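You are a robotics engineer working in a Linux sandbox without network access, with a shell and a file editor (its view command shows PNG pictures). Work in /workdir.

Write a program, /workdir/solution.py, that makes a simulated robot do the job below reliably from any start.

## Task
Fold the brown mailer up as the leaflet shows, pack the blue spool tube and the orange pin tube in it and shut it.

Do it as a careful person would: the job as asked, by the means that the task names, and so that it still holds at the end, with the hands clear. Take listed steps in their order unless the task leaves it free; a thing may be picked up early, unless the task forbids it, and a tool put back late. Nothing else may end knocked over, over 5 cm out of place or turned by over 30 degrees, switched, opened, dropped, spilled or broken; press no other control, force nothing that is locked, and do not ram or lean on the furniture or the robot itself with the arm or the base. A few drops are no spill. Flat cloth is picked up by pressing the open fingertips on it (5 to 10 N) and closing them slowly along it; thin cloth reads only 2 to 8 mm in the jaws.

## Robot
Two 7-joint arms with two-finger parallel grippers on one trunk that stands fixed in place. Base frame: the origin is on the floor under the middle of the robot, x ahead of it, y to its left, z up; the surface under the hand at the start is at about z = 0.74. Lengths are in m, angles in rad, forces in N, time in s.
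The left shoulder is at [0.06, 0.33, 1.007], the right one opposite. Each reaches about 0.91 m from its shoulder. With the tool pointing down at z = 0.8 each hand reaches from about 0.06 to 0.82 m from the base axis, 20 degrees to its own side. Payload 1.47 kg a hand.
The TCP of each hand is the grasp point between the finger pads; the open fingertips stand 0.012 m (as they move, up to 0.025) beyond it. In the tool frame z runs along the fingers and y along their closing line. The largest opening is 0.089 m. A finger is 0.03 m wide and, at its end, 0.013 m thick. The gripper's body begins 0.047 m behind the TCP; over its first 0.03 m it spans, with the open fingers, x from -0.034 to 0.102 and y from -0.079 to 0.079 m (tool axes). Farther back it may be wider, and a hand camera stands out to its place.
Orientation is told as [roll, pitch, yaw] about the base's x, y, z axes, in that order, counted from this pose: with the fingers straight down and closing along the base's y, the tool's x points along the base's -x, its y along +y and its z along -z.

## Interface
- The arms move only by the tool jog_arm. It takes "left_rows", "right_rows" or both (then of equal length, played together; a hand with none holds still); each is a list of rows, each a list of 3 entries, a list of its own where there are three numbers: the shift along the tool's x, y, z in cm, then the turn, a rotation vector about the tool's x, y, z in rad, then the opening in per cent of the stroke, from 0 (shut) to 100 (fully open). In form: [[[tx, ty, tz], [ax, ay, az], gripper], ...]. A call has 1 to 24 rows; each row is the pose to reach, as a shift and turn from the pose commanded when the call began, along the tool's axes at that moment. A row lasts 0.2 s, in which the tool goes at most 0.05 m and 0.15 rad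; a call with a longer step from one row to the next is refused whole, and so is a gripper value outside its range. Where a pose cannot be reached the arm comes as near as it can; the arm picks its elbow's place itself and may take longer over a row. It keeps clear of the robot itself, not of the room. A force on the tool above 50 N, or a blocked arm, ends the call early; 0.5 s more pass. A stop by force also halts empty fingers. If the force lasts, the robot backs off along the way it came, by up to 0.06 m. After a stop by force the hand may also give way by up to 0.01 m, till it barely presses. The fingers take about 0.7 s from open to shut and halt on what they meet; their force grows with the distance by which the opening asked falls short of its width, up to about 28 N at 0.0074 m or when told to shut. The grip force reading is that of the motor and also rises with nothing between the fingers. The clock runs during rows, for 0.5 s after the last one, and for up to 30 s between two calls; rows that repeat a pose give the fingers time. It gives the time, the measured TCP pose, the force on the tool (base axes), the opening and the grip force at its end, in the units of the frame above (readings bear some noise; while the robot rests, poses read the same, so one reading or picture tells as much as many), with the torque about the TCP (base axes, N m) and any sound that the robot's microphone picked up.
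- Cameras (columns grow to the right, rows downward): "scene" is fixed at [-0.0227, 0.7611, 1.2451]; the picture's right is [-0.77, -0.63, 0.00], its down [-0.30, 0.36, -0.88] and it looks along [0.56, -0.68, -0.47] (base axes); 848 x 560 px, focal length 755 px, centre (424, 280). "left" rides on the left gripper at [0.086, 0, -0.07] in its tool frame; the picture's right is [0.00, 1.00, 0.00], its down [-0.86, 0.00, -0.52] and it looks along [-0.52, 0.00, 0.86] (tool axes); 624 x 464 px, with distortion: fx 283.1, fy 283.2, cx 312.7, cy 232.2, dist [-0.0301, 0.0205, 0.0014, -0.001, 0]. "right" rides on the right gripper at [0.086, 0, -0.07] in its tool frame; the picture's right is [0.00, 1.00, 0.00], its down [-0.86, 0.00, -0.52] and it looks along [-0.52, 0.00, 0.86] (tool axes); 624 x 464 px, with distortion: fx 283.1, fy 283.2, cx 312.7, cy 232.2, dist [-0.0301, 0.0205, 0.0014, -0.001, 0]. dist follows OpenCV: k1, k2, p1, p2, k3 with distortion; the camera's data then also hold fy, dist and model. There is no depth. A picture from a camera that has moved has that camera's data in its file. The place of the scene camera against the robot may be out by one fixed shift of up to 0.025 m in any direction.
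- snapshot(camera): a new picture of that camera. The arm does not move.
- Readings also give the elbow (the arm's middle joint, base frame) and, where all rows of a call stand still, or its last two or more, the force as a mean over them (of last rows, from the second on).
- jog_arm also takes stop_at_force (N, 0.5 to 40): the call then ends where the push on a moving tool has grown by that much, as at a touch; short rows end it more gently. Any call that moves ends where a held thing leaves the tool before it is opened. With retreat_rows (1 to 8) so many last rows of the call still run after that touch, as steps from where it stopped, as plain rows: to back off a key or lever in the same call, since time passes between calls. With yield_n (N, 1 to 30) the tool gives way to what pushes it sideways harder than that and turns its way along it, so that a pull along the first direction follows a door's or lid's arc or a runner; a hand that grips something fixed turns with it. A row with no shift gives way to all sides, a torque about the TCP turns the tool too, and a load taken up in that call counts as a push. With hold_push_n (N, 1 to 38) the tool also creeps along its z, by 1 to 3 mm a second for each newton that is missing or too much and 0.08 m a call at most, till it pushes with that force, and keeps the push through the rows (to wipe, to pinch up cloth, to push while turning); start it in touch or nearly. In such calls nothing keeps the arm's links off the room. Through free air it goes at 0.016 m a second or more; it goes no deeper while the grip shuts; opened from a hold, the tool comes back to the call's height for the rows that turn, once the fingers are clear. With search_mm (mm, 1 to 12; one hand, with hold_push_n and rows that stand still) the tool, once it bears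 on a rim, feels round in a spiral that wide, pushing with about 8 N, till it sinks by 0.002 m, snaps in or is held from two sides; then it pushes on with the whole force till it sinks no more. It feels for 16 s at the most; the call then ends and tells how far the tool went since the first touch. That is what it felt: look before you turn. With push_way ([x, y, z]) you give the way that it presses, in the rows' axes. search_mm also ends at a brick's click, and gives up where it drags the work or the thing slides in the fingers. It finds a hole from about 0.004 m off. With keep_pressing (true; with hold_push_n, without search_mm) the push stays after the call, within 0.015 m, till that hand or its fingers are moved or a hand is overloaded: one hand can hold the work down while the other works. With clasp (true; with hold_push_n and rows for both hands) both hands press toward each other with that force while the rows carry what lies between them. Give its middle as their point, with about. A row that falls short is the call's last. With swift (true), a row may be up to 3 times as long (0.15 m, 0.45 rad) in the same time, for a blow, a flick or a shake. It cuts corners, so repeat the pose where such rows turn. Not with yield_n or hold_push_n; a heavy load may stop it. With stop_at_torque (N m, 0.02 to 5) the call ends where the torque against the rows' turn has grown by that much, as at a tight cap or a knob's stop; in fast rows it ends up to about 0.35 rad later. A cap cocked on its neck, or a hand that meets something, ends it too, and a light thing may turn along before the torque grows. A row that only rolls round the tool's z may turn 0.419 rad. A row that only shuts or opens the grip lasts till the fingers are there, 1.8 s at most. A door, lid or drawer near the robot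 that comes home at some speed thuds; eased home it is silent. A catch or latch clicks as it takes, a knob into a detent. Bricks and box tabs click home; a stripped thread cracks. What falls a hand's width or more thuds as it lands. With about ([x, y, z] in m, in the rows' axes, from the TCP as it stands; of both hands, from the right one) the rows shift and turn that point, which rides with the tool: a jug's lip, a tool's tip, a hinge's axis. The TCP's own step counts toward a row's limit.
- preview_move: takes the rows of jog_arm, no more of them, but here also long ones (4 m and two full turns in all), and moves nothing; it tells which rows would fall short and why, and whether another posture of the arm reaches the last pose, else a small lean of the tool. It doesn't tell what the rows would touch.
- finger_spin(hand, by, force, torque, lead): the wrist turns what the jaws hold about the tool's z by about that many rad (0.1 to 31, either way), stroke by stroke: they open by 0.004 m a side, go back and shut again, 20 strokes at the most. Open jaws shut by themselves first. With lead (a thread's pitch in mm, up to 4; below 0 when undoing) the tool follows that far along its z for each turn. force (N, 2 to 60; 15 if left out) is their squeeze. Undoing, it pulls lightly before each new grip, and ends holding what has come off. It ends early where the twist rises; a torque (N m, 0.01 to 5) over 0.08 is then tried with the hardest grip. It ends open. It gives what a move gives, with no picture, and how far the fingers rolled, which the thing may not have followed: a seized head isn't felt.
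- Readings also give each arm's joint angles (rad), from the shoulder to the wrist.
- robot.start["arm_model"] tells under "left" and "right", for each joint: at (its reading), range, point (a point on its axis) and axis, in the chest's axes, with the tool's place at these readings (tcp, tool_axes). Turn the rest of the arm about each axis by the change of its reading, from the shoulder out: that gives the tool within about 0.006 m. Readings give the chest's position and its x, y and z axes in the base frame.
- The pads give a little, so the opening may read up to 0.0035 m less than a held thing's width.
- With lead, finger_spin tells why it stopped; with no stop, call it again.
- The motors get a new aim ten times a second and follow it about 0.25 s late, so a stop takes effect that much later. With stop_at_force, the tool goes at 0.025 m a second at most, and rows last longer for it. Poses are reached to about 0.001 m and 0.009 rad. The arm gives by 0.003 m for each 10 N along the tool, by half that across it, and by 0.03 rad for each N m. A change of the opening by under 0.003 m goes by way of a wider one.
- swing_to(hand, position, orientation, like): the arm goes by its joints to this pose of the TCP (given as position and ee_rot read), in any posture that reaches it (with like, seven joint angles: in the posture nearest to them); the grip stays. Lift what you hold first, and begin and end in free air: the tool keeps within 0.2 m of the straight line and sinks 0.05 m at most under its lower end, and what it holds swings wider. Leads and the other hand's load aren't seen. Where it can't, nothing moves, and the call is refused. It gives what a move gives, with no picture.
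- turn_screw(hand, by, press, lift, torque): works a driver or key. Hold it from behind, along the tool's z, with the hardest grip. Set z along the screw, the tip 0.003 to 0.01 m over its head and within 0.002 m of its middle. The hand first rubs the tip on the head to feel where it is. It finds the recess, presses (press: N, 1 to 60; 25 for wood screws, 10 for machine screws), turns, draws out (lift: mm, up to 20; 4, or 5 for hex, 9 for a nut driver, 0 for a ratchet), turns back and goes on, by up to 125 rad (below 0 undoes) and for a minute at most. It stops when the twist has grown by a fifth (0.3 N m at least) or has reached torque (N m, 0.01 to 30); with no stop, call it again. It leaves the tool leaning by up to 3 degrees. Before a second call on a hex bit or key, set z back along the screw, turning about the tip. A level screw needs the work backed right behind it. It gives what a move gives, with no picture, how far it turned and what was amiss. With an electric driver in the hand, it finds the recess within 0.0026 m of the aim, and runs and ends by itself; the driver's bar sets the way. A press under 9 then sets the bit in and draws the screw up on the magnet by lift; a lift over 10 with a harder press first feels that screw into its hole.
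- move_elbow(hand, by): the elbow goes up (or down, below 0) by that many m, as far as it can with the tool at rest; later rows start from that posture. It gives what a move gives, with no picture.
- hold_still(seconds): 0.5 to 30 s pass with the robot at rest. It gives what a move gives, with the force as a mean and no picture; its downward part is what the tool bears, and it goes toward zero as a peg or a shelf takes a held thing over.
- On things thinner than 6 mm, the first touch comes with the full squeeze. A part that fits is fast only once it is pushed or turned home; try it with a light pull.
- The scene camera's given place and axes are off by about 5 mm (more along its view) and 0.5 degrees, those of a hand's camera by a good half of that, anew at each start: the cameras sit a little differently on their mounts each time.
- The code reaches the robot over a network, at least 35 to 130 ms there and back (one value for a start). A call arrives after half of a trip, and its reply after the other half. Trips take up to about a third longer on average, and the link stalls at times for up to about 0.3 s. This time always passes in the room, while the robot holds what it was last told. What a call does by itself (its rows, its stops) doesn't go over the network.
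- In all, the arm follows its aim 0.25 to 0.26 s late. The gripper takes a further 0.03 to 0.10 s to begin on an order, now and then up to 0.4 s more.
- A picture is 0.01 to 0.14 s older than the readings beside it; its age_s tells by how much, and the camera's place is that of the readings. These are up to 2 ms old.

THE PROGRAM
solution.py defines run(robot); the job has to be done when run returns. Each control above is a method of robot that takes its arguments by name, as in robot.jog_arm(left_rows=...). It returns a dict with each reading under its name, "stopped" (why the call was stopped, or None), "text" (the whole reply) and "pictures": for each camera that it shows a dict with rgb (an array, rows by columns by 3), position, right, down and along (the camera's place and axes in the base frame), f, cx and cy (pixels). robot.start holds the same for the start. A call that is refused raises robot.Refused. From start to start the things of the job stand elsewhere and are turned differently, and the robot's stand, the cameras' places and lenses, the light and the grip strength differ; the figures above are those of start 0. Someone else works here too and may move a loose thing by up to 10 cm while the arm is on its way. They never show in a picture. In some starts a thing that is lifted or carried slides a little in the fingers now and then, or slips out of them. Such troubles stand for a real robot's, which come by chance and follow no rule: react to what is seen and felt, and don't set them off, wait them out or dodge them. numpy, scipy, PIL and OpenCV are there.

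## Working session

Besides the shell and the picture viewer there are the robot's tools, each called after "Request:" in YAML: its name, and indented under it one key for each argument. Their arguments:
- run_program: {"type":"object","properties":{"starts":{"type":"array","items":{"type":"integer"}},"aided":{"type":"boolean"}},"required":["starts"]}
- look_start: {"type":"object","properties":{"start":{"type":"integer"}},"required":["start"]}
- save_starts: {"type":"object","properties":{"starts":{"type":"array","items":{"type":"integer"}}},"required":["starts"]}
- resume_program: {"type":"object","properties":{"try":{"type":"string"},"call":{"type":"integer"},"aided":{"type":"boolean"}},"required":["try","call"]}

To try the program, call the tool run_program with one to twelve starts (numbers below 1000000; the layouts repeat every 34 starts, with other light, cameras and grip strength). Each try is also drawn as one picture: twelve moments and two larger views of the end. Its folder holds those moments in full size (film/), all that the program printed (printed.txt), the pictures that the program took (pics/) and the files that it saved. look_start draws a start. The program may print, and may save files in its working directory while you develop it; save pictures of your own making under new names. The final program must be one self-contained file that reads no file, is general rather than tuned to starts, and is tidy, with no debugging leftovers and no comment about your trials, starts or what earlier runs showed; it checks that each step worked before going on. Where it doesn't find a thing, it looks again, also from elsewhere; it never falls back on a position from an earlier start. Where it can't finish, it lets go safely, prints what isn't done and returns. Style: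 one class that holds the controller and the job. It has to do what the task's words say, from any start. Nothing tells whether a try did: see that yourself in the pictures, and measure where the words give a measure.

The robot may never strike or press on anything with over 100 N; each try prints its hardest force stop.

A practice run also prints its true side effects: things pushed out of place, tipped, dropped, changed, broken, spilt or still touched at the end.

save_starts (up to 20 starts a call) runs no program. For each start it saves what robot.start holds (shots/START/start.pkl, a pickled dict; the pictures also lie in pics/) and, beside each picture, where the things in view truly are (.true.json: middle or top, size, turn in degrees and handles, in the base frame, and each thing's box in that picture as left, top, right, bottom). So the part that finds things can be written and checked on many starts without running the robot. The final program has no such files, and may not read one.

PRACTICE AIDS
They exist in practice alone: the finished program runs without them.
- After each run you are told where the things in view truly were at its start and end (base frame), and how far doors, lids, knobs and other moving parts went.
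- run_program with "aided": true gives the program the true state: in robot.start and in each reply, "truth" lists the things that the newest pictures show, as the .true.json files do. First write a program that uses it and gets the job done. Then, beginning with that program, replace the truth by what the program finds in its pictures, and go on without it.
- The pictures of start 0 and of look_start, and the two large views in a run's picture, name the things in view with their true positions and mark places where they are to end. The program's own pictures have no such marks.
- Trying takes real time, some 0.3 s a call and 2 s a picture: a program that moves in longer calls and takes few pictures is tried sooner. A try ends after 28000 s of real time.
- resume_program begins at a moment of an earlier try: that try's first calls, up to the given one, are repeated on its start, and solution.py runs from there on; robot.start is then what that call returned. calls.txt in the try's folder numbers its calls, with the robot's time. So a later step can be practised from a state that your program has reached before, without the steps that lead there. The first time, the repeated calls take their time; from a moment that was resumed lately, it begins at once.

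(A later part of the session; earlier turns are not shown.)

View /workdir/view/m.png

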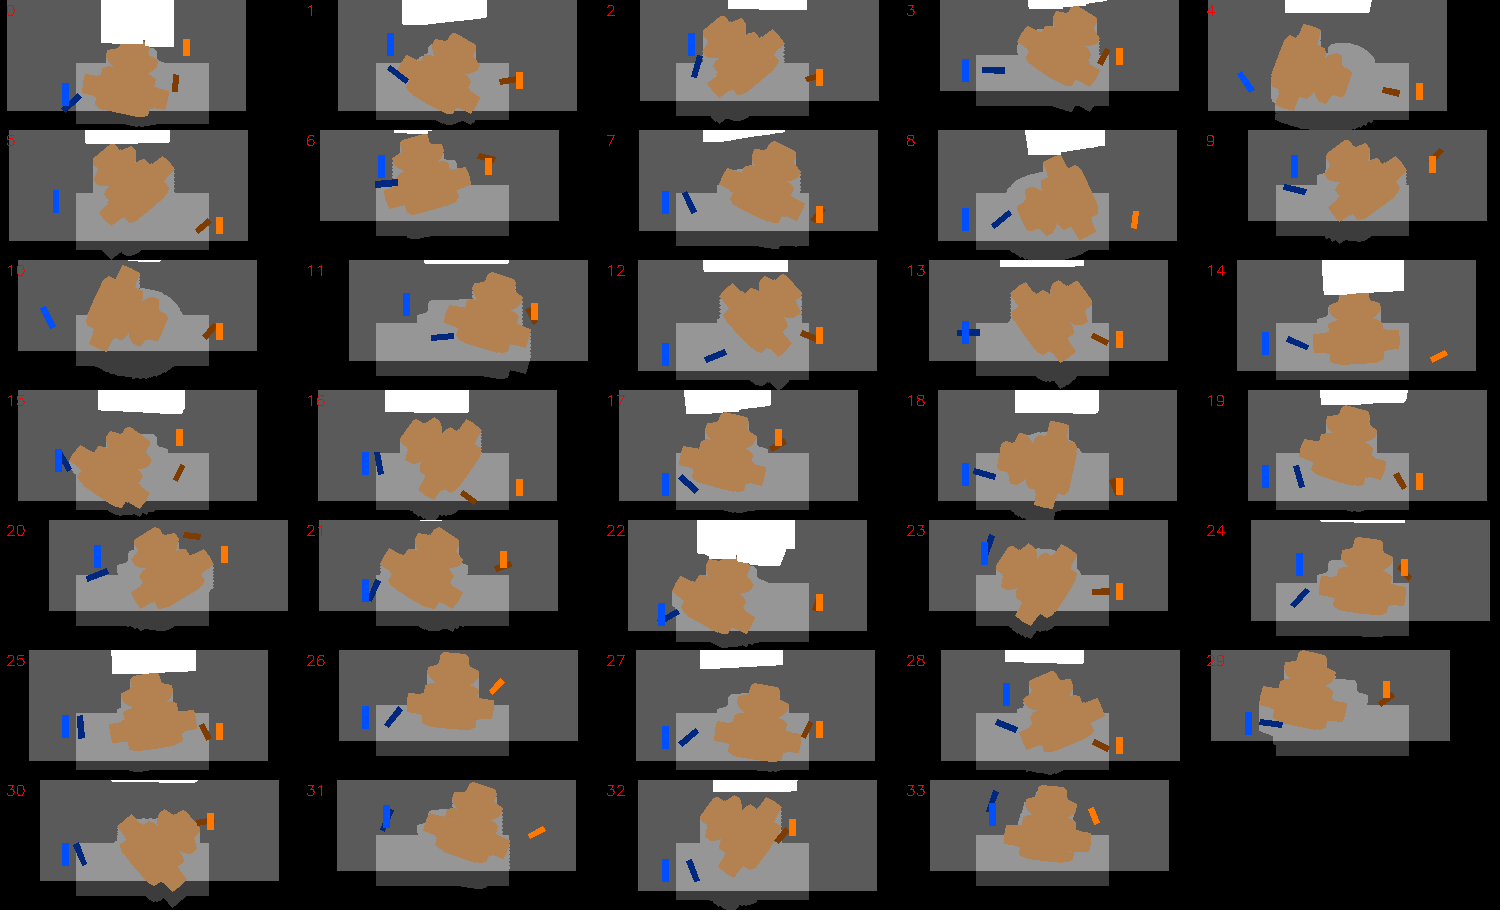

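```bash
cd /workdir; ls; wc -l src/*; cat build.py
```

```text
avg.npy
build.py
core0.py
core1.py
dry.py
dry2.py
e1.py
e2.py
e3.py
e4.py
e5.py
e6.py
e7.py
e8.py
e9.py
flatfit.pkl
geo.py
j.py
kin.py
lg.sh
mk.py
mont.py
opt.py
pics
rect.py
runs
shots
solution.py
src
start0
steps.py
steps_v1.py
t1.py
t2.py
t3.py
t4.py
t5.py
t6.py
t7.py
t8.py
tr.py
view
vt.py
  227 src/a_head.py
   85 src/b_model.py
  155 src/c2_ctl.py
  190 src/c_pics.py
  145 src/d_vis.py
  254 src/e_lay.py
  381 src/f_fold.py
 1437 total
def source(): return ''.join(open(f'/workdir/src/{n}.py').read() for n in('a_head','b_model','c_pics','c2_ctl','d_vis','e_lay','f_fold'))
```

```bash
cd /workdir; cat src/a_head.py src/b_model.py src/c_pics.py
```

```text
"""Fold a roll-end mailer from its flat blank, pack two tubes in it and shut it.

Lengths are in mm and angles in degrees. The room frame has X to the robot's right, Y ahead
and Z up from the table top. The mailer frame lies in the middle of the mailer's floor, with
y toward the lid. A hand pose is the vector (tip x, y, z, lean x, lean y, spin, gap): the place
of the finger tips, how the hand leans from upright, the bearing of its camera and its opening.
"""
from types import SimpleNamespace

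import cv2
import numpy as np
from scipy.linalg import block_diag
from scipy.optimize import least_squares
from scipy.spatial.transform import Rotation

HANDS = ("left", "right")
CAMERAS = HANDS + ("scene",)
TO_ROOM = np.array([[0.0, -1, 0], [1, 0, 0], [0, 0, 1]])
TOOL_DOWN = np.diag([-1.0, 1, -1])
TABLE = np.array([0, 0, 0.74])
UP = np.array([0.0, 0, 1])
OPEN = 88.8
FINGER = 14.2
HALF = 1.5
MOUNT_SLACK = np.array([[3, 3, 3, 0.3, 0.3, 0.3]] * 2 + [[12, 12, 12, 0.5, 0.5, 0.5]])
CELL = 5
GRID = np.stack(np.meshgrid(np.arange(-850, 850, CELL), np.arange(200, 1050, CELL), [0.0]), -1)[:, :, 0]
TABLE_TINT = (-0.29, -0.19)

TUBE_WIDTH = 26
BLUE = SimpleNamespace(name="blue spool tube", length=110, hand="left", hue=-1, least=1.05)
ORANGE = SimpleNamespace(name="orange pin tube", length=82, hand="right", hue=1, least=0.45)

SHOULDERS = {"left": np.array([0.06, 0.33, 1.007]), "right": np.array([0.06, -0.33, 1.007])}
LINKS = np.array([[0, 0, 0], [0, 0, 0], [0, 0, 0.293], [0.0525, 0, 0], [-0.0775, 0, 0.3425],
                  [0, 0, 0], [-0.076, 0, 0.097]])
FLANGE = 0.1498
JOINT_LOW = np.array([-3.054, -2.024, -3.054, -0.052, -3.054, -1.658, -3.054])
JOINT_HIGH = np.array([3.054, 2.059, 3.054, 3.159, 3.054, 3.106, 3.054])


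class Setback(Exception):
    """A step went wrong and may be tried again."""


class Unfinished(Exception):
    """The job cannot go on."""


def vec(*values):
    return np.array(values, float)


def sin(angle):
    return np.sin(np.radians(angle))


def cos(angle):
    return np.cos(np.radians(angle))


def bearing(v):
    return np.degrees(np.arctan2(v[1], v[0]))


def wrap(angle, period=360):
    return (angle + period / 2) % period - period / 2


def turn_x(angle):
    c, s = cos(angle), sin(angle)
    return np.array([[1, 0, 0], [0, c, -s], [0, s, c]])


def turn_y(angle):
    c, s = cos(angle), sin(angle)
    return np.array([[c, 0, s], [0, 1, 0], [-s, 0, c]])


def turn_z(angle):
    c, s = cos(angle), sin(angle)
    return np.array([[c, -s, 0], [s, c, 0], [0, 0, 1]])


def turn(rotation_vector):
    return Rotation.from_rotvec(rotation_vector, degrees=True).as_matrix()


def to_room(point):
    return TO_ROOM @ (np.asarray(point) - TABLE) * 1000


def corners(xs, ys, zs):
    return np.array([(x, y, z) for x in xs for y in ys for z in zs], float)


# Hand poses

def tip_length(gap):
    """How far the finger tips stand beyond the TCP at this opening."""
    return 55 * np.sqrt(1 - ((gap / 2 - 8.94) / 55) ** 2) - 30.04


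def tool_axes(lean, spin):
    return turn((-lean[1], lean[0], 0)) @ turn_z(spin - 180) @ TOOL_DOWN


def pose(point, lean=(0, 0), spin=0, gap=0, contact=(0, 0, 0)):
    """The pose that brings contact (in tool axes, from between the finger tips) to point."""
    return np.r_[vec(*point) - tool_axes(lean, spin) @ vec(*contact), lean, spin, gap]


def pose_from_axes(tip, axes, gap, near_spin):
    back = -axes[:, 2]
    off = max(np.hypot(back[0], back[1]), 1e-9)
    lean = back[:2] / off * bearing((back[2], off))
    spin = bearing(turn((lean[1], -lean[0], 0)) @ axes[:, 0])
    return np.r_[tip, lean, near_spin + wrap(spin - near_spin), gap]


def touching(point, normal, lean, spin):
    """The pose with the shut finger tips against the plane through point."""
    x, y, z = tool_axes(lean, spin).T @ normal
    depth = FINGER * abs(x) + max(7 * abs(y), 12.7 * abs(y) + 5 * z)
    return pose(vec(*point) + depth * normal, lean, spin)


def tcp(p):
    axes = tool_axes(p[3:5], p[5])
    return p[:3] - axes[:, 2] * tip_length(p[6]), axes


def moved(p, x=0, y=0, z=0):
    return p + vec(x, y, z, 0, 0, 0, 0)


def raised(p, z):
    return moved(p, z=z)


def opened(p, gap):
    return np.r_[p[:6], gap]


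def carried(p, origin, yaw):
    """The pose p of a frame that lies at origin and is turned by yaw."""
    axes = turn_z(yaw)
    return np.r_[np.r_[origin, 0] + axes @ p[:3], axes[:2, :2] @ p[3:5], p[5] + yaw, p[6]]


def mirrored(p):
    return vec(-p[0], p[1], p[2], -p[3], p[4], 180 - p[5], p[6])


def mirrored_in_y(p):
    return vec(p[0], -p[1], p[2], p[3], -p[4], 360 - p[5], p[6])


def hook(hinge, length, angle, depth, bite=0, x=35, lean=27):
    """The narrow side of the fingers under the end of a panel that points at the robot.

    The panel is hinged at y = hinge and stands at angle; the finger tips reach depth past its end.
    """
    axes = turn_x(-angle)
    end = vec(x, hinge, HALF) + axes @ vec(0, bite - length, -HALF)
    way = vec(0, -sin(lean), cos(lean)) if angle < 90 - lean else -axes[:, 1]
    return pose(end - depth * way, (0, -lean), 270, contact=(-FINGER, 0, 0))


def shoulder(hand):
    return to_room(SHOULDERS[hand])[:2]


def reaching_lean(hand, point):
    """Upright where the arm reaches so, else leaning toward its shoulder."""
    way = shoulder(hand) - point[:2]
    distance = np.linalg.norm(way)
    return way / distance * np.clip((distance - 680) / 4.2, 0, 35)


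def hand_shapes(p):
    """Convex hulls that cover a hand at pose p, as arrays of corners."""
    place, axes = tcp(p)
    half, tip = p[6] / 2, tip_length(p[6])
    shapes = [corners((-36, 36), (-54, 54), (-47, -150)), corners((-60, -30), (-24, 24), (-78, -127)),
              corners((36, 106), (-16, 16), (-72, -128))]
    for side in (vec(1, 1, 1), vec(1, -1, 1)):
        shapes.append(corners((-15, 15), (half, half + 13), (tip, tip - 38)) * side)
        shapes.append(np.r_[corners((-15, 15), (half + 2, half + 13), (tip - 14,)),
                            corners((-15, 15), (half + 2, half + 36), (tip - 62,)),
                            corners((-15, 15), (14, 50), (-60,))] * side)
        shapes.append(corners((-8, 8), (50, 88), (-47, -95)) * side)
    return [shape @ axes.T + place for shape in shapes]


# Arm kinematics, in the robot's own base frame (m, rad)

def forward(hand, joints):
    """The TCP, the tool's axes, and a point on and the direction of each joint's axis."""
    sign = -1 if hand == "left" else 1
    place, axes, points, hinges = SHOULDERS[hand], np.eye(3), [], []
    for index, (link, angle) in enumerate(zip(LINKS, np.degrees(joints))):
        place = place + axes @ link
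        points.append(place)
        hinges.append(axes[:, 1] if index % 2 else axes[:, 2] * sign)
        axes = axes @ (turn_y(angle) if index % 2 else turn_z(sign * angle))
    return place + axes[:, 2] * FLANGE, axes * vec(-1, -1, 1), np.array(points), np.array(hinges)


def posture(hand, p):
    """Joint angles with the elbow upright for a room pose, and by how many mm they miss it."""
    place, axes = tcp(p)
    place, axes = TO_ROOM.T @ place / 1000 + TABLE, TO_ROOM.T @ axes
    sign = 1 if hand == "left" else -1
    way = bearing(TO_ROOM @ (place - SHOULDERS[hand]))
    joints = vec(sign * np.radians(way - 90), 0, 0, 2, 0, 1, sign * np.radians(p[5] - way))
    for _ in range(60):
        tip, tool, points, hinges = forward(hand, joints)
        error = np.r_[place - tip, 0.3 * Rotation.from_matrix(axes @ tool.T).as_rotvec()]
        jacobian = np.r_[np.cross(hinges, tip - points).T, 0.3 * hinges.T]
        inverse = jacobian.T @ np.linalg.inv(jacobian @ jacobian.T + 1e-5 * np.eye(6))
        step = inverse @ error - 0.3 * joints[2] * (np.eye(7) - inverse @ jacobian)[:, 2]
        joints = np.clip(joints + step / max(1, abs(step).max() / 0.3), JOINT_LOW, JOINT_HIGH)
        if abs(step).max() < 2e-4:
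            break
    return joints, 1000 * np.linalg.norm(error)


# The mailer: panels of card, each hinged to its parent along its own x axis

def both_halves(*half):
    return list(half) + [(-x, y) for x, y in half[::-1]]


def mailer_panels():
    """name: (parent, middle of the hinge on the parent, bearing of the hinge, outline)."""
    ear = [(3.3, 0), (3.3, 46), (6, 47.9), (40.5, 47.9), (54.6, 23), (56.4, 0)]
    wing = [(1.5, 0), (3, 8.5), (13.5, 25), (32, 41.7), (45, 49.8), (75.5, 49.8), (93, 0)]
    panels = {
        "floor": (None, (0, 0), 0, both_halves((88.3, -51.5), (88.3, 51.5))),
        "front": ("floor", (0, -51.5), 180, both_halves((85, 0), (85, 58.4), (11, 58.4), (8, 52), (3, 48.4))),
        "back": ("floor", (0, 51.5), 0, both_halves((85, 0), (85, 59.1))),
        "lid": ("back", (0, 59.1), 0, both_halves((77, 0), (77, 99.4))),
        "flap": ("lid", (0, 99.4), 0, both_halves((71.8, 0), (71.6, 33), (66, 45.3), (55, 52.6))),
    }
    for side, k in (("left", -1), ("right", 1)):
        for name, parent, x, outline in (("front ear", "front", -85 * k, ear),
                                         ("back ear", "back", 85 * k, ear), ("wing", "lid", 77 * k, wing)):
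            sign = -np.sign(x)
            panels[f"{side} {name}"] = (parent, (x, 0), 90 * sign, [(a * sign, b) for a, b in outline])
        panels[f"{side} outer"] = ("floor", (88.3 * k, 0), -90 * k, both_halves((52.8, 0), (52.8, 59)))
        panels[f"{side} top"] = (f"{side} outer", (0, 59), 0, both_halves((48.6, 0), (48.6, 6.7)))
        panels[f"{side} inner"] = (f"{side} top", (0, 6.7), 0, both_halves((48.4, 0), (45.6, 57.6), (10, 57.6), (7, 60.2)))
    return panels


def mailer_model():
    """The panels as masks, with points along their edges and over their faces."""
    panels = mailer_panels()
    names = list(panels)
    masks = np.zeros((len(names), 400, 400), np.uint8)
    carries = np.eye(len(names), dtype=bool)
    edges, faces = [], []
    for index, (parent, _, _, outline) in enumerate(panels.values()):
        outline = np.array(outline, np.float32)
        if cv2.contourArea(outline, True) < 0:
            outline = outline[::-1]
        cv2.fillPoly(masks[index], [np.round((outline + (100, 80)) * 32).astype(np.int32)], 1, shift=4)
        if parent:
            carries[index] |= carries[names.index(parent)]
        for a, b in zip(outline, np.roll(outline, -1, 0)):
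            length = np.linalg.norm(b - a)
            count = round(length / 6)
            edges += [(index, *(a + (b - a) * (i + 0.5) / count), *((b - a) / length)) for i in range(count)]
        faces += [(index, x, y) for x in range(-77, 78, 22) for y in range(-35, 100, 22)
                  if cv2.pointPolygonTest(outline, (x, y), True) > 4]
    edges, faces = np.array(edges), np.array(faces)
    return SimpleNamespace(panels=panels, names=names, masks=masks, carries=carries,
                           edge_panel=edges[:, 0].astype(int), edge=edges[:, 1:3], edge_way=edges[:, 3:],
                           face_panel=faces[:, 0].astype(int), face=faces[:, 1:])


MODEL = mailer_model()


def panel_frames(state):
    """Origins and axes of all panels. A state is X, Y, yaw and the fold of each further panel."""
    origins, axes = [vec(state[0], state[1], HALF)], [turn_z(state[2])]
    for (parent, hinge, way, _), fold in zip(list(MODEL.panels.values())[1:], state[3:]):
        index = MODEL.names.index(parent)
        origins.append(origins[index] + axes[index][:, :2] @ hinge)
        axes.append(axes[index] @ turn_z(way) @ turn_x(fold))
    return np.array(origins), np.array(axes)


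def on_panels(frames, panel, points):
    return frames[0][panel] + np.einsum("nij,nj->ni", frames[1][panel][:, :, :2], points)


def first_card(frames, eye, points):
    """Where the rays from eye to points first meet card, as a share of their length."""
    origins, axes = frames
    start = np.einsum("pji,pj->pi", axes, eye - origins)[:, None]
    way = (points - eye) @ axes
    first = np.full(len(points), np.inf)
    for face in (-HALF, HALF):
        share = (face - start[..., 2]) / (way[..., 2] + 1e-9)
        cell = np.clip((start[..., :2] + share[..., None] * way[..., :2] + (100, 80)) * 2 + 0.5, 0, 399).astype(int)
        met = MODEL.masks[np.arange(len(axes))[:, None], cell[..., 1], cell[..., 0]] & (share > 0)
        first = np.minimum(first, np.where(met, share, np.inf).min(0))
    return first


# Pictures

def project(view, points):
    """Pixels and depths of room points."""
    local = (points - view.eye) @ view.axes
    depth = np.maximum(local[..., 2], 5)
    return local[..., :2] / depth[..., None] * view.focal + view.centre, depth


def shadow(view, shape):
    """The outline in a view of the part of a convex shape that lies before the camera, or None."""
    depth = (shape - view.eye) @ view.axes[:, 2] - 12
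    front, behind = shape[depth > 0], shape[depth <= 0]
    if not len(front):
        return None
    share = depth[depth > 0, None] / (depth[depth > 0, None] - depth[depth <= 0])
    cuts = front[:, None] + share[..., None] * (behind - front[:, None])
    return cv2.convexHull(project(view, np.r_[front, cuts.reshape(-1, 3)])[0].astype(np.int32))


def sample(image, pixels):
    """Values of an image at pixels; zero outside it."""
    flat = pixels.reshape(-1, 2).astype(np.float32)
    rows = np.resize(flat, (len(flat) // 1000 + 1, 1000, 2))
    return cv2.remap(image, rows, None, cv2.INTER_LINEAR).ravel()[:len(flat)].reshape(pixels.shape[:-1])


def ramp(values, low, high):
    return np.clip((values - low) / (high - low), 0, 1)


def tints(rgb):
    """Log ratios of red to green and green to blue, which shade does not change, and brightness."""
    light = np.log(cv2.GaussianBlur(rgb.astype(np.float32), (0, 0), 0.6) + 1)
    return light[..., 0] - light[..., 1], light[..., 1] - light[..., 2], light.mean(2)


def card_tint(rgb):
    """The card's tints in a picture, from the pair of peaks that card and table make."""
    red, yellow, _ = tints(rgb)
    counts = np.histogram2d(red.ravel(), yellow.ravel(), 100, ((-0.4, 0.6), (-0.2, 0.8)))[0]
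    counts = cv2.GaussianBlur(counts, (0, 0), 1.2)
    pairs = counts[42:72, 34:70] * counts[13:43, 14:50]
    i, j = np.unravel_index(pairs.argmax(), pairs.shape)
    return 0.025 + i / 100, 0.145 + j / 100


def match_edges(view, frames, reach):
    """Look for the model's edges in a view, within reach of where the frames put them.

    An edge with nothing of the mailer behind it shows as the end of the card's colour; a cut
    edge in front of other card shows as a dark line. Gives the edges that can be seen, the
    picture's normal to each, how far along it the match lies and how good that is.
    """
    panel = MODEL.edge_panel
    points = on_panels(frames, panel, MODEL.edge)
    axes = frames[1][panel]
    way = np.einsum("nij,nj->ni", axes[:, :, :2], MODEL.edge_way)
    outward = np.cross(way, axes[:, :, 2])
    pixels, depth = project(view, points)
    ray = (points - view.eye) / np.linalg.norm(points - view.eye, axis=1)[:, None]
    across = np.cross(way, ray)
    sideways = np.linalg.norm(across, axis=1)
    across *= (np.sign((across * outward).sum(1) + 1e-9) / (sideways + 1e-9))[:, None]
    rim = points + across * HALF * abs((across * axes[:, :, 2]).sum(1))[:, None]
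    grain = depth / view.focal[0]
    outline = np.ones(len(points), bool)
    for beyond in (0.8, 1.5 + 2.5 * grain[:, None]):
        outline &= np.isinf(first_card(frames, view.eye, rim + across * beyond))
    facing = -(outward * ray).sum(1) > 0.35
    clear = first_card(frames, view.eye, points + 0.6 * outward) > 1
    behind = first_card(frames, view.eye, rim + across * 2) < np.inf
    cut = ~outline & facing & clear & behind & (MODEL.edge[:, 1] > 1) & (grain < 0.9)
    points = np.where(outline[:, None], rim, points)
    pixels = project(view, points)[0]
    tangent = project(view, points + way)[0] - pixels
    normal = tangent[:, ::-1] * (1, -1) / (np.linalg.norm(tangent, axis=1)[:, None] + 1e-9)
    normal *= np.sign(((project(view, points + across)[0] - pixels) * normal).sum(1))[:, None]
    keep = (outline | cut) & (sideways > 0.25) & (depth > 40) & (sample(view.free, pixels) > 0.99)
    points, pixels, normal, tangent, grain, outline, panel = (
        a[keep] for a in (points, pixels, normal, tangent, grain, outline, panel))

    pitch = np.maximum(reach / grain / 10, 0.5)
    steps = np.arange(-16, 17)
    line = pixels[:, None] + normal[:, None] * (pitch[:, None] * steps)[..., None]
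    band = line + tangent[:, None] * vec(-2, -1, 0, 1, 2)[:, None, None, None]
    card, dark = (sample(image, band).mean(0) for image in (view.card, view.dark))
    free = sample(view.free, line) > 0.99
    step = sum(w * (np.roll(card, i, 1) - np.roll(card, -i, 1)) for i, w in enumerate((0.3, 0.3, 0.25, 0.15), 1))
    ridge = (np.roll(dark, 1, 1) + 2 * dark + np.roll(dark, -1, 1)) / 4
    response = np.where(outline[:, None], step, ridge) * (np.roll(free, 4, 1) & np.roll(free, -4, 1))
    best = (response * (1 - (steps / 20) ** 2))[:, 6:27].argmax(1) + 6
    around = np.take_along_axis(response, best[:, None] + np.arange(-2, 3), 1)
    quality = around[:, 2]
    peak = np.maximum(around - 0.5 * quality[:, None], 0) + 1e-6
    offset = (steps[best] + peak @ np.arange(-2, 3) / peak.sum(1)) * pitch
    return SimpleNamespace(points=points, panel=panel, normal=normal, offset=offset, quality=quality,
                           grain=grain, outline=outline, pixels=pixels)


def edge_slopes(view, frames, match):
    """How far each matched edge moves in the picture with the mailer's state and the cameras' mounts."""
    local = (match.points - view.eye) @ view.axes
    pull = match.normal * view.focal / local[:, 2:]
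    pull = np.c_[pull, -(pull * local[:, :2]).sum(1) / local[:, 2]]
    force = pull @ view.axes.T
    hinges = np.r_[[UP], frames[1][1:, :, 0]]
    torque = (np.cross(match.points[:, None] - frames[0], force[:, None]) * hinges).sum(2)
    mounts = np.zeros((len(pull), *MOUNT_SLACK.shape))
    mounts[:, CAMERAS.index(view.camera)] = np.c_[-pull, np.radians(np.cross(pull, local))]
    return np.c_[force[:, :2], np.radians(torque) * MODEL.carries[match.panel],
                 mounts.reshape(len(pull), MOUNT_SLACK.size)]


def tube_corners(tube, place):
    """The corners of a tube that lies at X, Y, bearing of its axis and height of its underside."""
    box = corners(vec(-0.5, 0.5) * tube.length, vec(-0.5, 0.5) * TUBE_WIDTH, (0, TUBE_WIDTH))
    return box @ turn_z(place[2]).T + place[[0, 1, 3]]


def tube_blobs(view, tube):
    """Patches of a tube's colour in a view: their size against its own, place and outline."""
    mask = (tube.hue * (view.red + view.yellow) > tube.least) & (view.light > 3) & (view.free > 0)
    mask = cv2.morphologyEx(mask.astype(np.uint8), cv2.MORPH_CLOSE, np.ones((5, 5), np.uint8))
    blobs = []
    for contour in cv2.findContours(mask, cv2.RETR_EXTERNAL, cv2.CHAIN_APPROX_SIMPLE)[0]:
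        hull = cv2.convexHull(contour)[:, 0].astype(np.float32)
        ray = view.axes @ np.r_[(vec(*cv2.minAreaRect(hull)[0]) - view.centre) / view.focal, 1]
        depth = (TUBE_WIDTH / 2 - view.eye[2]) / min(ray[2], -1e-3)
        size = cv2.contourArea(hull) * (depth / view.focal[0]) ** 2 / (tube.length * TUBE_WIDTH)
        if 0.15 < size < 3.5 and cv2.contourArea(hull) > 60:
            blobs.append(SimpleNamespace(view=view, hull=hull, size=size, place=(view.eye + depth * ray)[:2]))
    return blobs


def fit_tube(tube, blobs, height):
    """The place of a tube from how far its patches extend in each direction, and the misfit."""
    angles = np.arange(0, 360, 15)
    ways = np.c_[cos(angles), sin(angles)]
    seen = []
    for blob in blobs:
        extents = blob.hull @ ways.T
        whole = sample(blob.view.free, blob.hull[extents.argmax(0)] + 4 * ways) > 0.99
        seen.append((blob.view, extents.max(0), whole))

    def misfit(place):
        errors = []
        for view, extents, whole in seen:
            pixels, depth = project(view, tube_corners(tube, np.r_[place, height]))
            grain = depth.mean() / view.focal[0]
            error = (pixels @ ways.T).max(0) - 0.5 - 1 / grain - extents
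            errors.append(np.where(whole, error, np.minimum(error, 0)) / (1 + 0.5 / grain))
        return np.concatenate(errors)

    middle = np.mean([blob.place for blob in blobs], 0)
    best = min((least_squares(misfit, np.r_[middle, yaw], loss="soft_l1", max_nfev=25) for yaw in range(0, 180, 45)),
               key=lambda result: result.cost)
    return np.r_[best.x, height], np.median(abs(best.fun))


# The table, as maps over GRID

def footprint(*outlines):
    cells = np.zeros(GRID.shape[:2], np.uint8)
    for outline in outlines:
        points = np.round((outline[:, :2] - GRID[0, 0, :2]) / CELL).astype(np.int32)
        cv2.fillConvexPoly(cells, cv2.convexHull(points), 1)
    return cells


def mailer_footprint(state):
    origins, axes = panel_frames(state)
    return footprint(*(origin + np.array(panel[3]) @ frame[:, :2].T
                       for origin, frame, panel in zip(origins, axes, MODEL.panels.values())))


def grown(cells, x, y):
    return cv2.dilate(cells, np.ones((2 * round(y / CELL) + 1, 2 * round(x / CELL) + 1), np.uint8))


def cells_showing(views, red, yellow):
    """The cells in which a view shows these tints, counted from the card's."""
    cells = np.zeros(GRID.shape[:2], np.uint8)
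    for view in views:
        colour = (abs(view.red - red) < 0.06) & (abs(view.yellow - yellow) < 0.08)
        colour = cv2.medianBlur(colour.astype(np.uint8), 5) * view.free
        cells |= sample(colour, project(view, GRID)[0]) > 0.5
    return cv2.morphologyEx(cells, cv2.MORPH_OPEN, np.ones((5, 5), np.uint8))
```

```bash
cd /workdir; cat src/c2_ctl.py src/d_vis.py
```

```text
class MailerJob:
    """The controller and the job.

    Steps are written for the mailer's left side, with the left hand working and the right hand
    helping. With side set to "right" they are mirrored and the hands change roles.
    """

    def __init__(self, robot):
        self.robot = robot
        self.reading = robot.start
        self.aimed = {}
        for hand, sign in zip(HANDS, (1, -1)):
            way = bearing(to_room(self.reading[hand + "_position"])[:2] - shoulder(hand))
            self.aimed[hand] = pose(UP, spin=way + sign * np.degrees(self.reading[hand + "_joint angles"][6]))
            self.aimed[hand] = self.measured(hand)
        self.tint = {}
        self.mounts = np.zeros(MOUNT_SLACK.shape)
        self.mounts_known = np.diag(MOUNT_SLACK.ravel() ** -2)
        self.state = np.zeros(len(MODEL.names) + 2)
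        self.side = "left"
        self.holder = None
        self.tubes = {}
        self.edge = self.sides = self.clear = self.home = self.stand = None

    # Moving

    @property
    def worker(self):
        return self.side

    @property
    def helper(self):
        return "right" if self.side == "left" else "left"

    def panel(self, name):
        return MODEL.names.index(name if name in MODEL.names else f"{self.side} {name}")

    def fold(self, name):
        return self.state[self.panel(name) + 2]

    def in_room(self, p):
        return carried(p if self.side == "left" else mirrored(p), self.state[:2], self.state[2])

    def in_mailer(self, p):
        p = carried(moved(p, -self.state[0], -self.state[1]), (0, 0), -self.state[2])
        return p if self.side == "left" else mirrored(p)

    def gap(self, hand):
        return min(OPEN, 1000 * self.reading[hand + "_finger_gap"])

    def force(self, hand):
        return TO_ROOM @ self.reading[hand + "_wrist_force"]

    def measured(self, hand):
        axes = TO_ROOM @ Rotation.from_euler("xyz", self.reading[hand + "_ee_rot"]).as_matrix() @ TOOL_DOWN
        tip = to_room(self.reading[hand + "_position"]) + axes[:, 2] * tip_length(self.gap(hand))
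        return pose_from_axes(tip, axes, self.gap(hand), self.aimed[hand][5])

    def resume(self):
        """After a stop the hands are aimed at where they stand."""
        for hand in HANDS:
            self.aimed[hand] = opened(self.measured(hand), self.aimed[hand][6])

    def jog(self, ways, speed=40, turn_rate=7.5, hold=0, **options):
        """Take hands together through their lists of room poses, by speed mm and turn_rate degrees a row."""
        rows = {hand: [self.aimed[hand]] for hand in ways}
        for index in range(max(map(len, ways.values()))):
            legs = {hand: (rows[hand][-1], way[min(index, len(way) - 1)]) for hand, way in ways.items()}
            count = 1 + int(max(max(np.linalg.norm(tcp(b)[0] - tcp(a)[0]) / speed, np.linalg.norm((b - a)[:3]) / speed,
                                    np.linalg.norm((b - a)[3:6]) / turn_rate, abs(b[6] - a[6]) / 25)
                                for a, b in legs.values()))
            for hand, (a, b) in legs.items():
                rows[hand] += list(np.linspace(a, b, count + 1)[1:])
        rows = {hand: way[1:] + way[-1:] * hold for hand, way in rows.items()}
        for first in range(0, max(map(len, rows.values())), 24):
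            orders = {}
            for hand, way in rows.items():
                place, axes = tcp(self.aimed[hand])
                orders[hand + "_rows"] = [[(axes.T @ (tcp(p)[0] - place) / 10).tolist(),
                                           Rotation.from_matrix(axes.T @ tcp(p)[1]).as_rotvec().tolist(),
                                           float(np.clip(100 * p[6] / OPEN, 0, 100))] for p in way[first:first + 24]]
            self.reading = self.robot.jog_arm(**orders, **options)
            self.aimed.update({hand: way[first:first + 24][-1] for hand, way in rows.items()})
            if self.reading["stopped"] or "out of reach" in self.reading["text"]:
                self.resume()
                raise Setback(self.reading["stopped"] or "out of reach")

    def swing(self, hand, p):
        """Take a hand through free air to a room pose, with its elbow upright."""
        p = opened(p, self.aimed[hand][6])
        if abs(p - self.aimed[hand]).max() < 1.5:
            return
        place, axes = tcp(p)
        try:
            self.reading = self.robot.swing_to(
                hand=hand, position=(TO_ROOM.T @ place / 1000 + TABLE).tolist(), like=posture(hand, p)[0].tolist(),
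                orientation=Rotation.from_matrix(TO_ROOM.T @ axes @ TOOL_DOWN).as_euler("xyz").tolist())
        except self.robot.Refused:
            self.jog({hand: [p]})
            return
        self.aimed[hand] = p
        if self.reading["stopped"]:
            self.resume()
            raise Setback(self.reading["stopped"])

    def move(self, work=None, assist=None, **options):
        """Jog the working and the helping hand through a pose, or a list of poses, in the mailer's frame."""
        self.jog({hand: [self.in_room(p) for p in np.atleast_2d(way)]
                  for hand, way in ((self.worker, work), (self.helper, assist)) if way is not None}, **options)

    def reach(self, work=None, assist=None):
        """Swing the hands to poses in the mailer's frame."""
        for hand, p in ((self.worker, work), (self.helper, assist)):
            if p is not None:
                self.swing(hand, self.in_room(p))

    def pose_of(self, hand):
        return self.in_mailer(self.aimed[hand])

    def wait(self, seconds):
        self.reading = self.robot.hold_still(seconds=seconds)

    def back_off(self, *hands):
        """Draw hands back along their fingers and then up, clear of everything."""
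        for hand in hands:
            for _ in range(3):
                p = self.aimed[hand]
                loose = opened(p, min(OPEN, self.gap(hand) + 10)) if self.gap(hand) > 2 else p
                back = moved(loose, *(-np.clip(130 - p[2], 30, 70) * tcp(p)[1][:, 2]))
                try:
                    self.jog({hand: [loose, loose, back]}, speed=12)
                    self.jog({hand: [raised(back, max(0, 150 - back[2]))]})
                    break
                except Setback:
                    continue

    def achieve(self, what, done, step, check, tries=3):
        """Do a step and check on it until it is done."""
        for _ in range(tries):
            if done():
                return
            try:
                step()
            except Setback:
                self.back_off(*(hand for hand in HANDS if hand != self.holder))
            check()
        if not done():
            raise Unfinished(what)

    def crease(self, name, step, rest, enough, *hands):
        """Do a step until a panel, which it should leave at rest degrees, stays at enough or more."""
        guesses = [{name: angle} for angle in (rest, *range(0, 125, 20))]
        self.achieve(f"the {name} panel does not stay folded", lambda: self.fold(name) >= enough, step,
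                     lambda: self.look(*(hands or (self.worker,)), guesses=guesses))

    # Seeing

    def view(self, camera, picture=None):
        """A picture as maps of colours, with the pixels that the robot leaves free."""
        picture = picture or self.robot.snapshot(camera=camera)["pictures"][camera]
        focal, centre = vec(picture["f"], picture.get("fy", picture["f"])), vec(picture["cx"], picture["cy"])
        lens = np.array([[focal[0], 0, centre[0]], [0, focal[1], centre[1]], [0, 0, 1]])
        rgb = cv2.undistort(np.ascontiguousarray(picture["rgb"]), lens, vec(*picture.get("dist", [0] * 5)))
        tint = self.tint.setdefault(camera, card_tint(rgb))
        red, yellow, light = tints(rgb)
        red, yellow = red - tint[0], yellow - tint[1]
        axes = TO_ROOM @ np.array([picture[key] for key in ("right", "down", "along")]).T
        view = SimpleNamespace(camera=camera, focal=focal, centre=centre, red=red, yellow=yellow, light=light,
                               mount=(to_room(picture["position"]), Rotation.from_matrix(axes).as_matrix()))
        self.aim(view)
        view.card = ramp(red, -0.24, -0.04) * ramp(red, 0.3, 0.18)
        view.dark = ramp(cv2.morphologyEx(light, cv2.MORPH_BLACKHAT, np.ones((11, 11))), 0.05, 0.5)
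        hidden = np.ones(red.shape, np.uint8)
        hidden[3:-3, 3:-3] = 0
        for shape in self.robot_shapes():
            outline = shadow(view, shape)
            if outline is not None:
                cv2.fillConvexPoly(hidden, outline, 1)
        view.free = 1 - cv2.dilate(hidden, np.ones((7, 7), np.uint8)).astype(np.float32)
        return view

    def aim(self, view):
        """Place a view's camera where it was found to sit on its mount."""
        eye, axes = view.mount
        error = self.mounts[CAMERAS.index(view.camera)]
        view.eye, view.axes = eye + axes @ error[:3], axes @ turn(error[3:])

    def robot_shapes(self):
        ball = np.array([p / np.linalg.norm(p) for p in corners(*[(-1, 0, 1)] * 3) if p.any()])
        shapes = []
        for hand in HANDS:
            shapes += hand_shapes(self.measured(hand))
            tip, tool, joints, _ = forward(hand, self.reading[hand + "_joint angles"])
            chain = [to_room(p) for p in (SHOULDERS[hand] - 0.3 * UP, *joints[1:5], joints[6], tip - 0.15 * tool[:, 2])]
            for a, b, radius in zip(chain, chain[1:], (85, 85, 80, 75, 70, 52)):
                shapes.append(np.r_[a + radius * ball, b + radius * ball])
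        return shapes

    def fit(self, views, state, slack, calibrate=False):
        """Fit the mailer's state to the views; slack tells how far each part of it may be off.

        Gives the state and, for each edge point in view, its panel, whether it is part of the
        outline and whether it was found. With calibrate the cameras' mounts are fitted too.
        """
        size = len(state)
        start = np.r_[state, self.mounts.ravel()]
        known = block_diag(np.diag(slack ** -2.0), self.mounts_known + (0 if calibrate else 1e8) * np.eye(self.mounts.size))
        values = start.copy()
        for reach in (16, 12, 8, 5, 3, 2, 2):
            frames = panel_frames(values[:size])
            matches = [match_edges(view, frames, reach) for view in views]
            rows = np.concatenate([edge_slopes(view, frames, match) for view, match in zip(views, matches)])
            offset, quality, grain, panel, outline = (np.concatenate([getattr(match, key) for match in matches])
                                                      for key in ("offset", "quality", "grain", "panel", "outline"))
            weight = 0.2 * ramp(quality, 0.15, 0.5) / (0.5 + (0.6 / grain) ** 2)
            step = np.zeros(len(values))
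            for _ in range(5):
                misfit = (offset - rows @ step) / (0.4 + 0.25 * reach / grain)
                weighted = rows.T * (weight / (1 + misfit ** 2) ** 2)
                normal = weighted @ rows + known
                step = np.linalg.solve(normal, weighted @ offset - known @ (values - start))
            values += step
            self.mounts = values[size:].reshape(self.mounts.shape).copy()
            for view in views:
                self.aim(view)
        if calibrate:
            self.mounts_known = np.linalg.inv(np.linalg.inv(normal)[size:, size:])
        found = (quality > 0.25) & (abs(offset) < 1.2 + 1.2 / grain)
        return SimpleNamespace(state=values[:size], panel=panel, found=found,
                               share=found[outline].sum() / (outline.sum() + 5))

    def search(self, views, state, spans, steps):
        """The state, shifted and turned within spans, whose panels best cover card in the views."""
        points = on_panels(panel_frames(np.r_[0, 0, 0, state[3:]]), MODEL.face_panel, MODEL.face)
        maps = [cv2.GaussianBlur((view.card - 0.6) * view.free, (0, 0), 2) for view in views]
        best = state[:3]
        for _ in range(2):
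            xs, ys, yaws = (b + np.arange(-(a // s), a // s + 1) * s for b, a, s in zip(best, spans, steps))
            places = corners(xs, ys, (0,))
            scores = np.array([sum(sample(image, project(view, places[:, None] + points @ turn_z(yaw).T)[0]).sum(1)
                                   for view, image in zip(views, maps)) for yaw in yaws])
            i, j = np.unravel_index(scores.argmax(), scores.shape)
            best = np.r_[places[j, :2], yaws[i]]
            spans, steps = vec(*steps) * 1.4, vec(*steps) / 3
        return np.r_[best[:2], wrap(best[2]), state[3:]]

    def track(self, views, guesses=({},), calibrate=False):
        """Update the mailer's state from views. The guesses say how its panels may have been folded."""
        last = self.state.copy()
        last[3:] *= abs(last[3:]) > 6
        for lost in (False, True):
            fits = []
            for guess in guesses:
                state, slack = last.copy(), np.r_[10, 10, 4, np.where(last[3:], 5, 1.5)]
                changed = [self.panel(name) for name in guess]
                for panel, angle in zip(changed, guess.values()):
                    state[panel + 2], slack[panel + 2] = angle, 20
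                if lost:
                    state = self.search(views, state, (130, 130, 40), (26, 26, 13))
                fits.append(self.fit(views, state, slack))
                telling = fits[-1].found[MODEL.carries[fits[-1].panel][:, changed].any(1)]
                if fits[-1].share > 0.75 and (not changed or telling.sum() > 0.7 * len(telling) + 2):
                    del fits[:-1]
                    break
            best = max(fits, key=lambda fit: (fit.found - 0.5).sum())
            if best.share > 0.6:
                self.state = (self.fit(views, best.state, slack, True) if calibrate else best).state
                return
        raise Setback("the mailer is not to be seen")

    def outlook(self, hand):
        """The room pose from which a hand's camera looks down on its side of the mailer."""
        p = pose((-165, 0, 140), (-20, 0), 0, self.aimed[hand][6])
        return carried(p if hand == "left" else mirrored(p), self.state[:2], self.state[2])

    def look(self, *hands, guesses=({},), calibrate=False):
        """Find the mailer from the outlooks of these hands, and from higher up if that fails."""
        for height in (0, 70):
            for hand in hands:
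                self.swing(hand, raised(self.outlook(hand), height))
            views = [self.view(camera) for camera in (*hands, "scene")]
            try:
                self.track(views, guesses, calibrate)
                return views
            except Setback as setback:
                trouble = str(setback)
        raise Unfinished(trouble)

    def tube_in(self, views, tube, height=0):
        """The place of a tube in the views, or None."""
        blobs = [blob for view in views for blob in tube_blobs(view, tube)
                 if self.sides[0] - 40 < blob.place[0] < self.sides[1] + 40 and self.edge - 60 < blob.place[1] < 1100]
        groups = [[b for b in blobs if np.linalg.norm(b.place - a.place) < 60] for a in blobs]
        if not groups:
            return None
        group = max(groups, key=lambda group: sum(min(blob.size, 1) for blob in group))
        largest = {blob.view.camera: blob for blob in sorted(group, key=lambda blob: blob.size)}
        place, misfit = fit_tube(tube, list(largest.values()), height)
        return place if misfit < 3 else None
```

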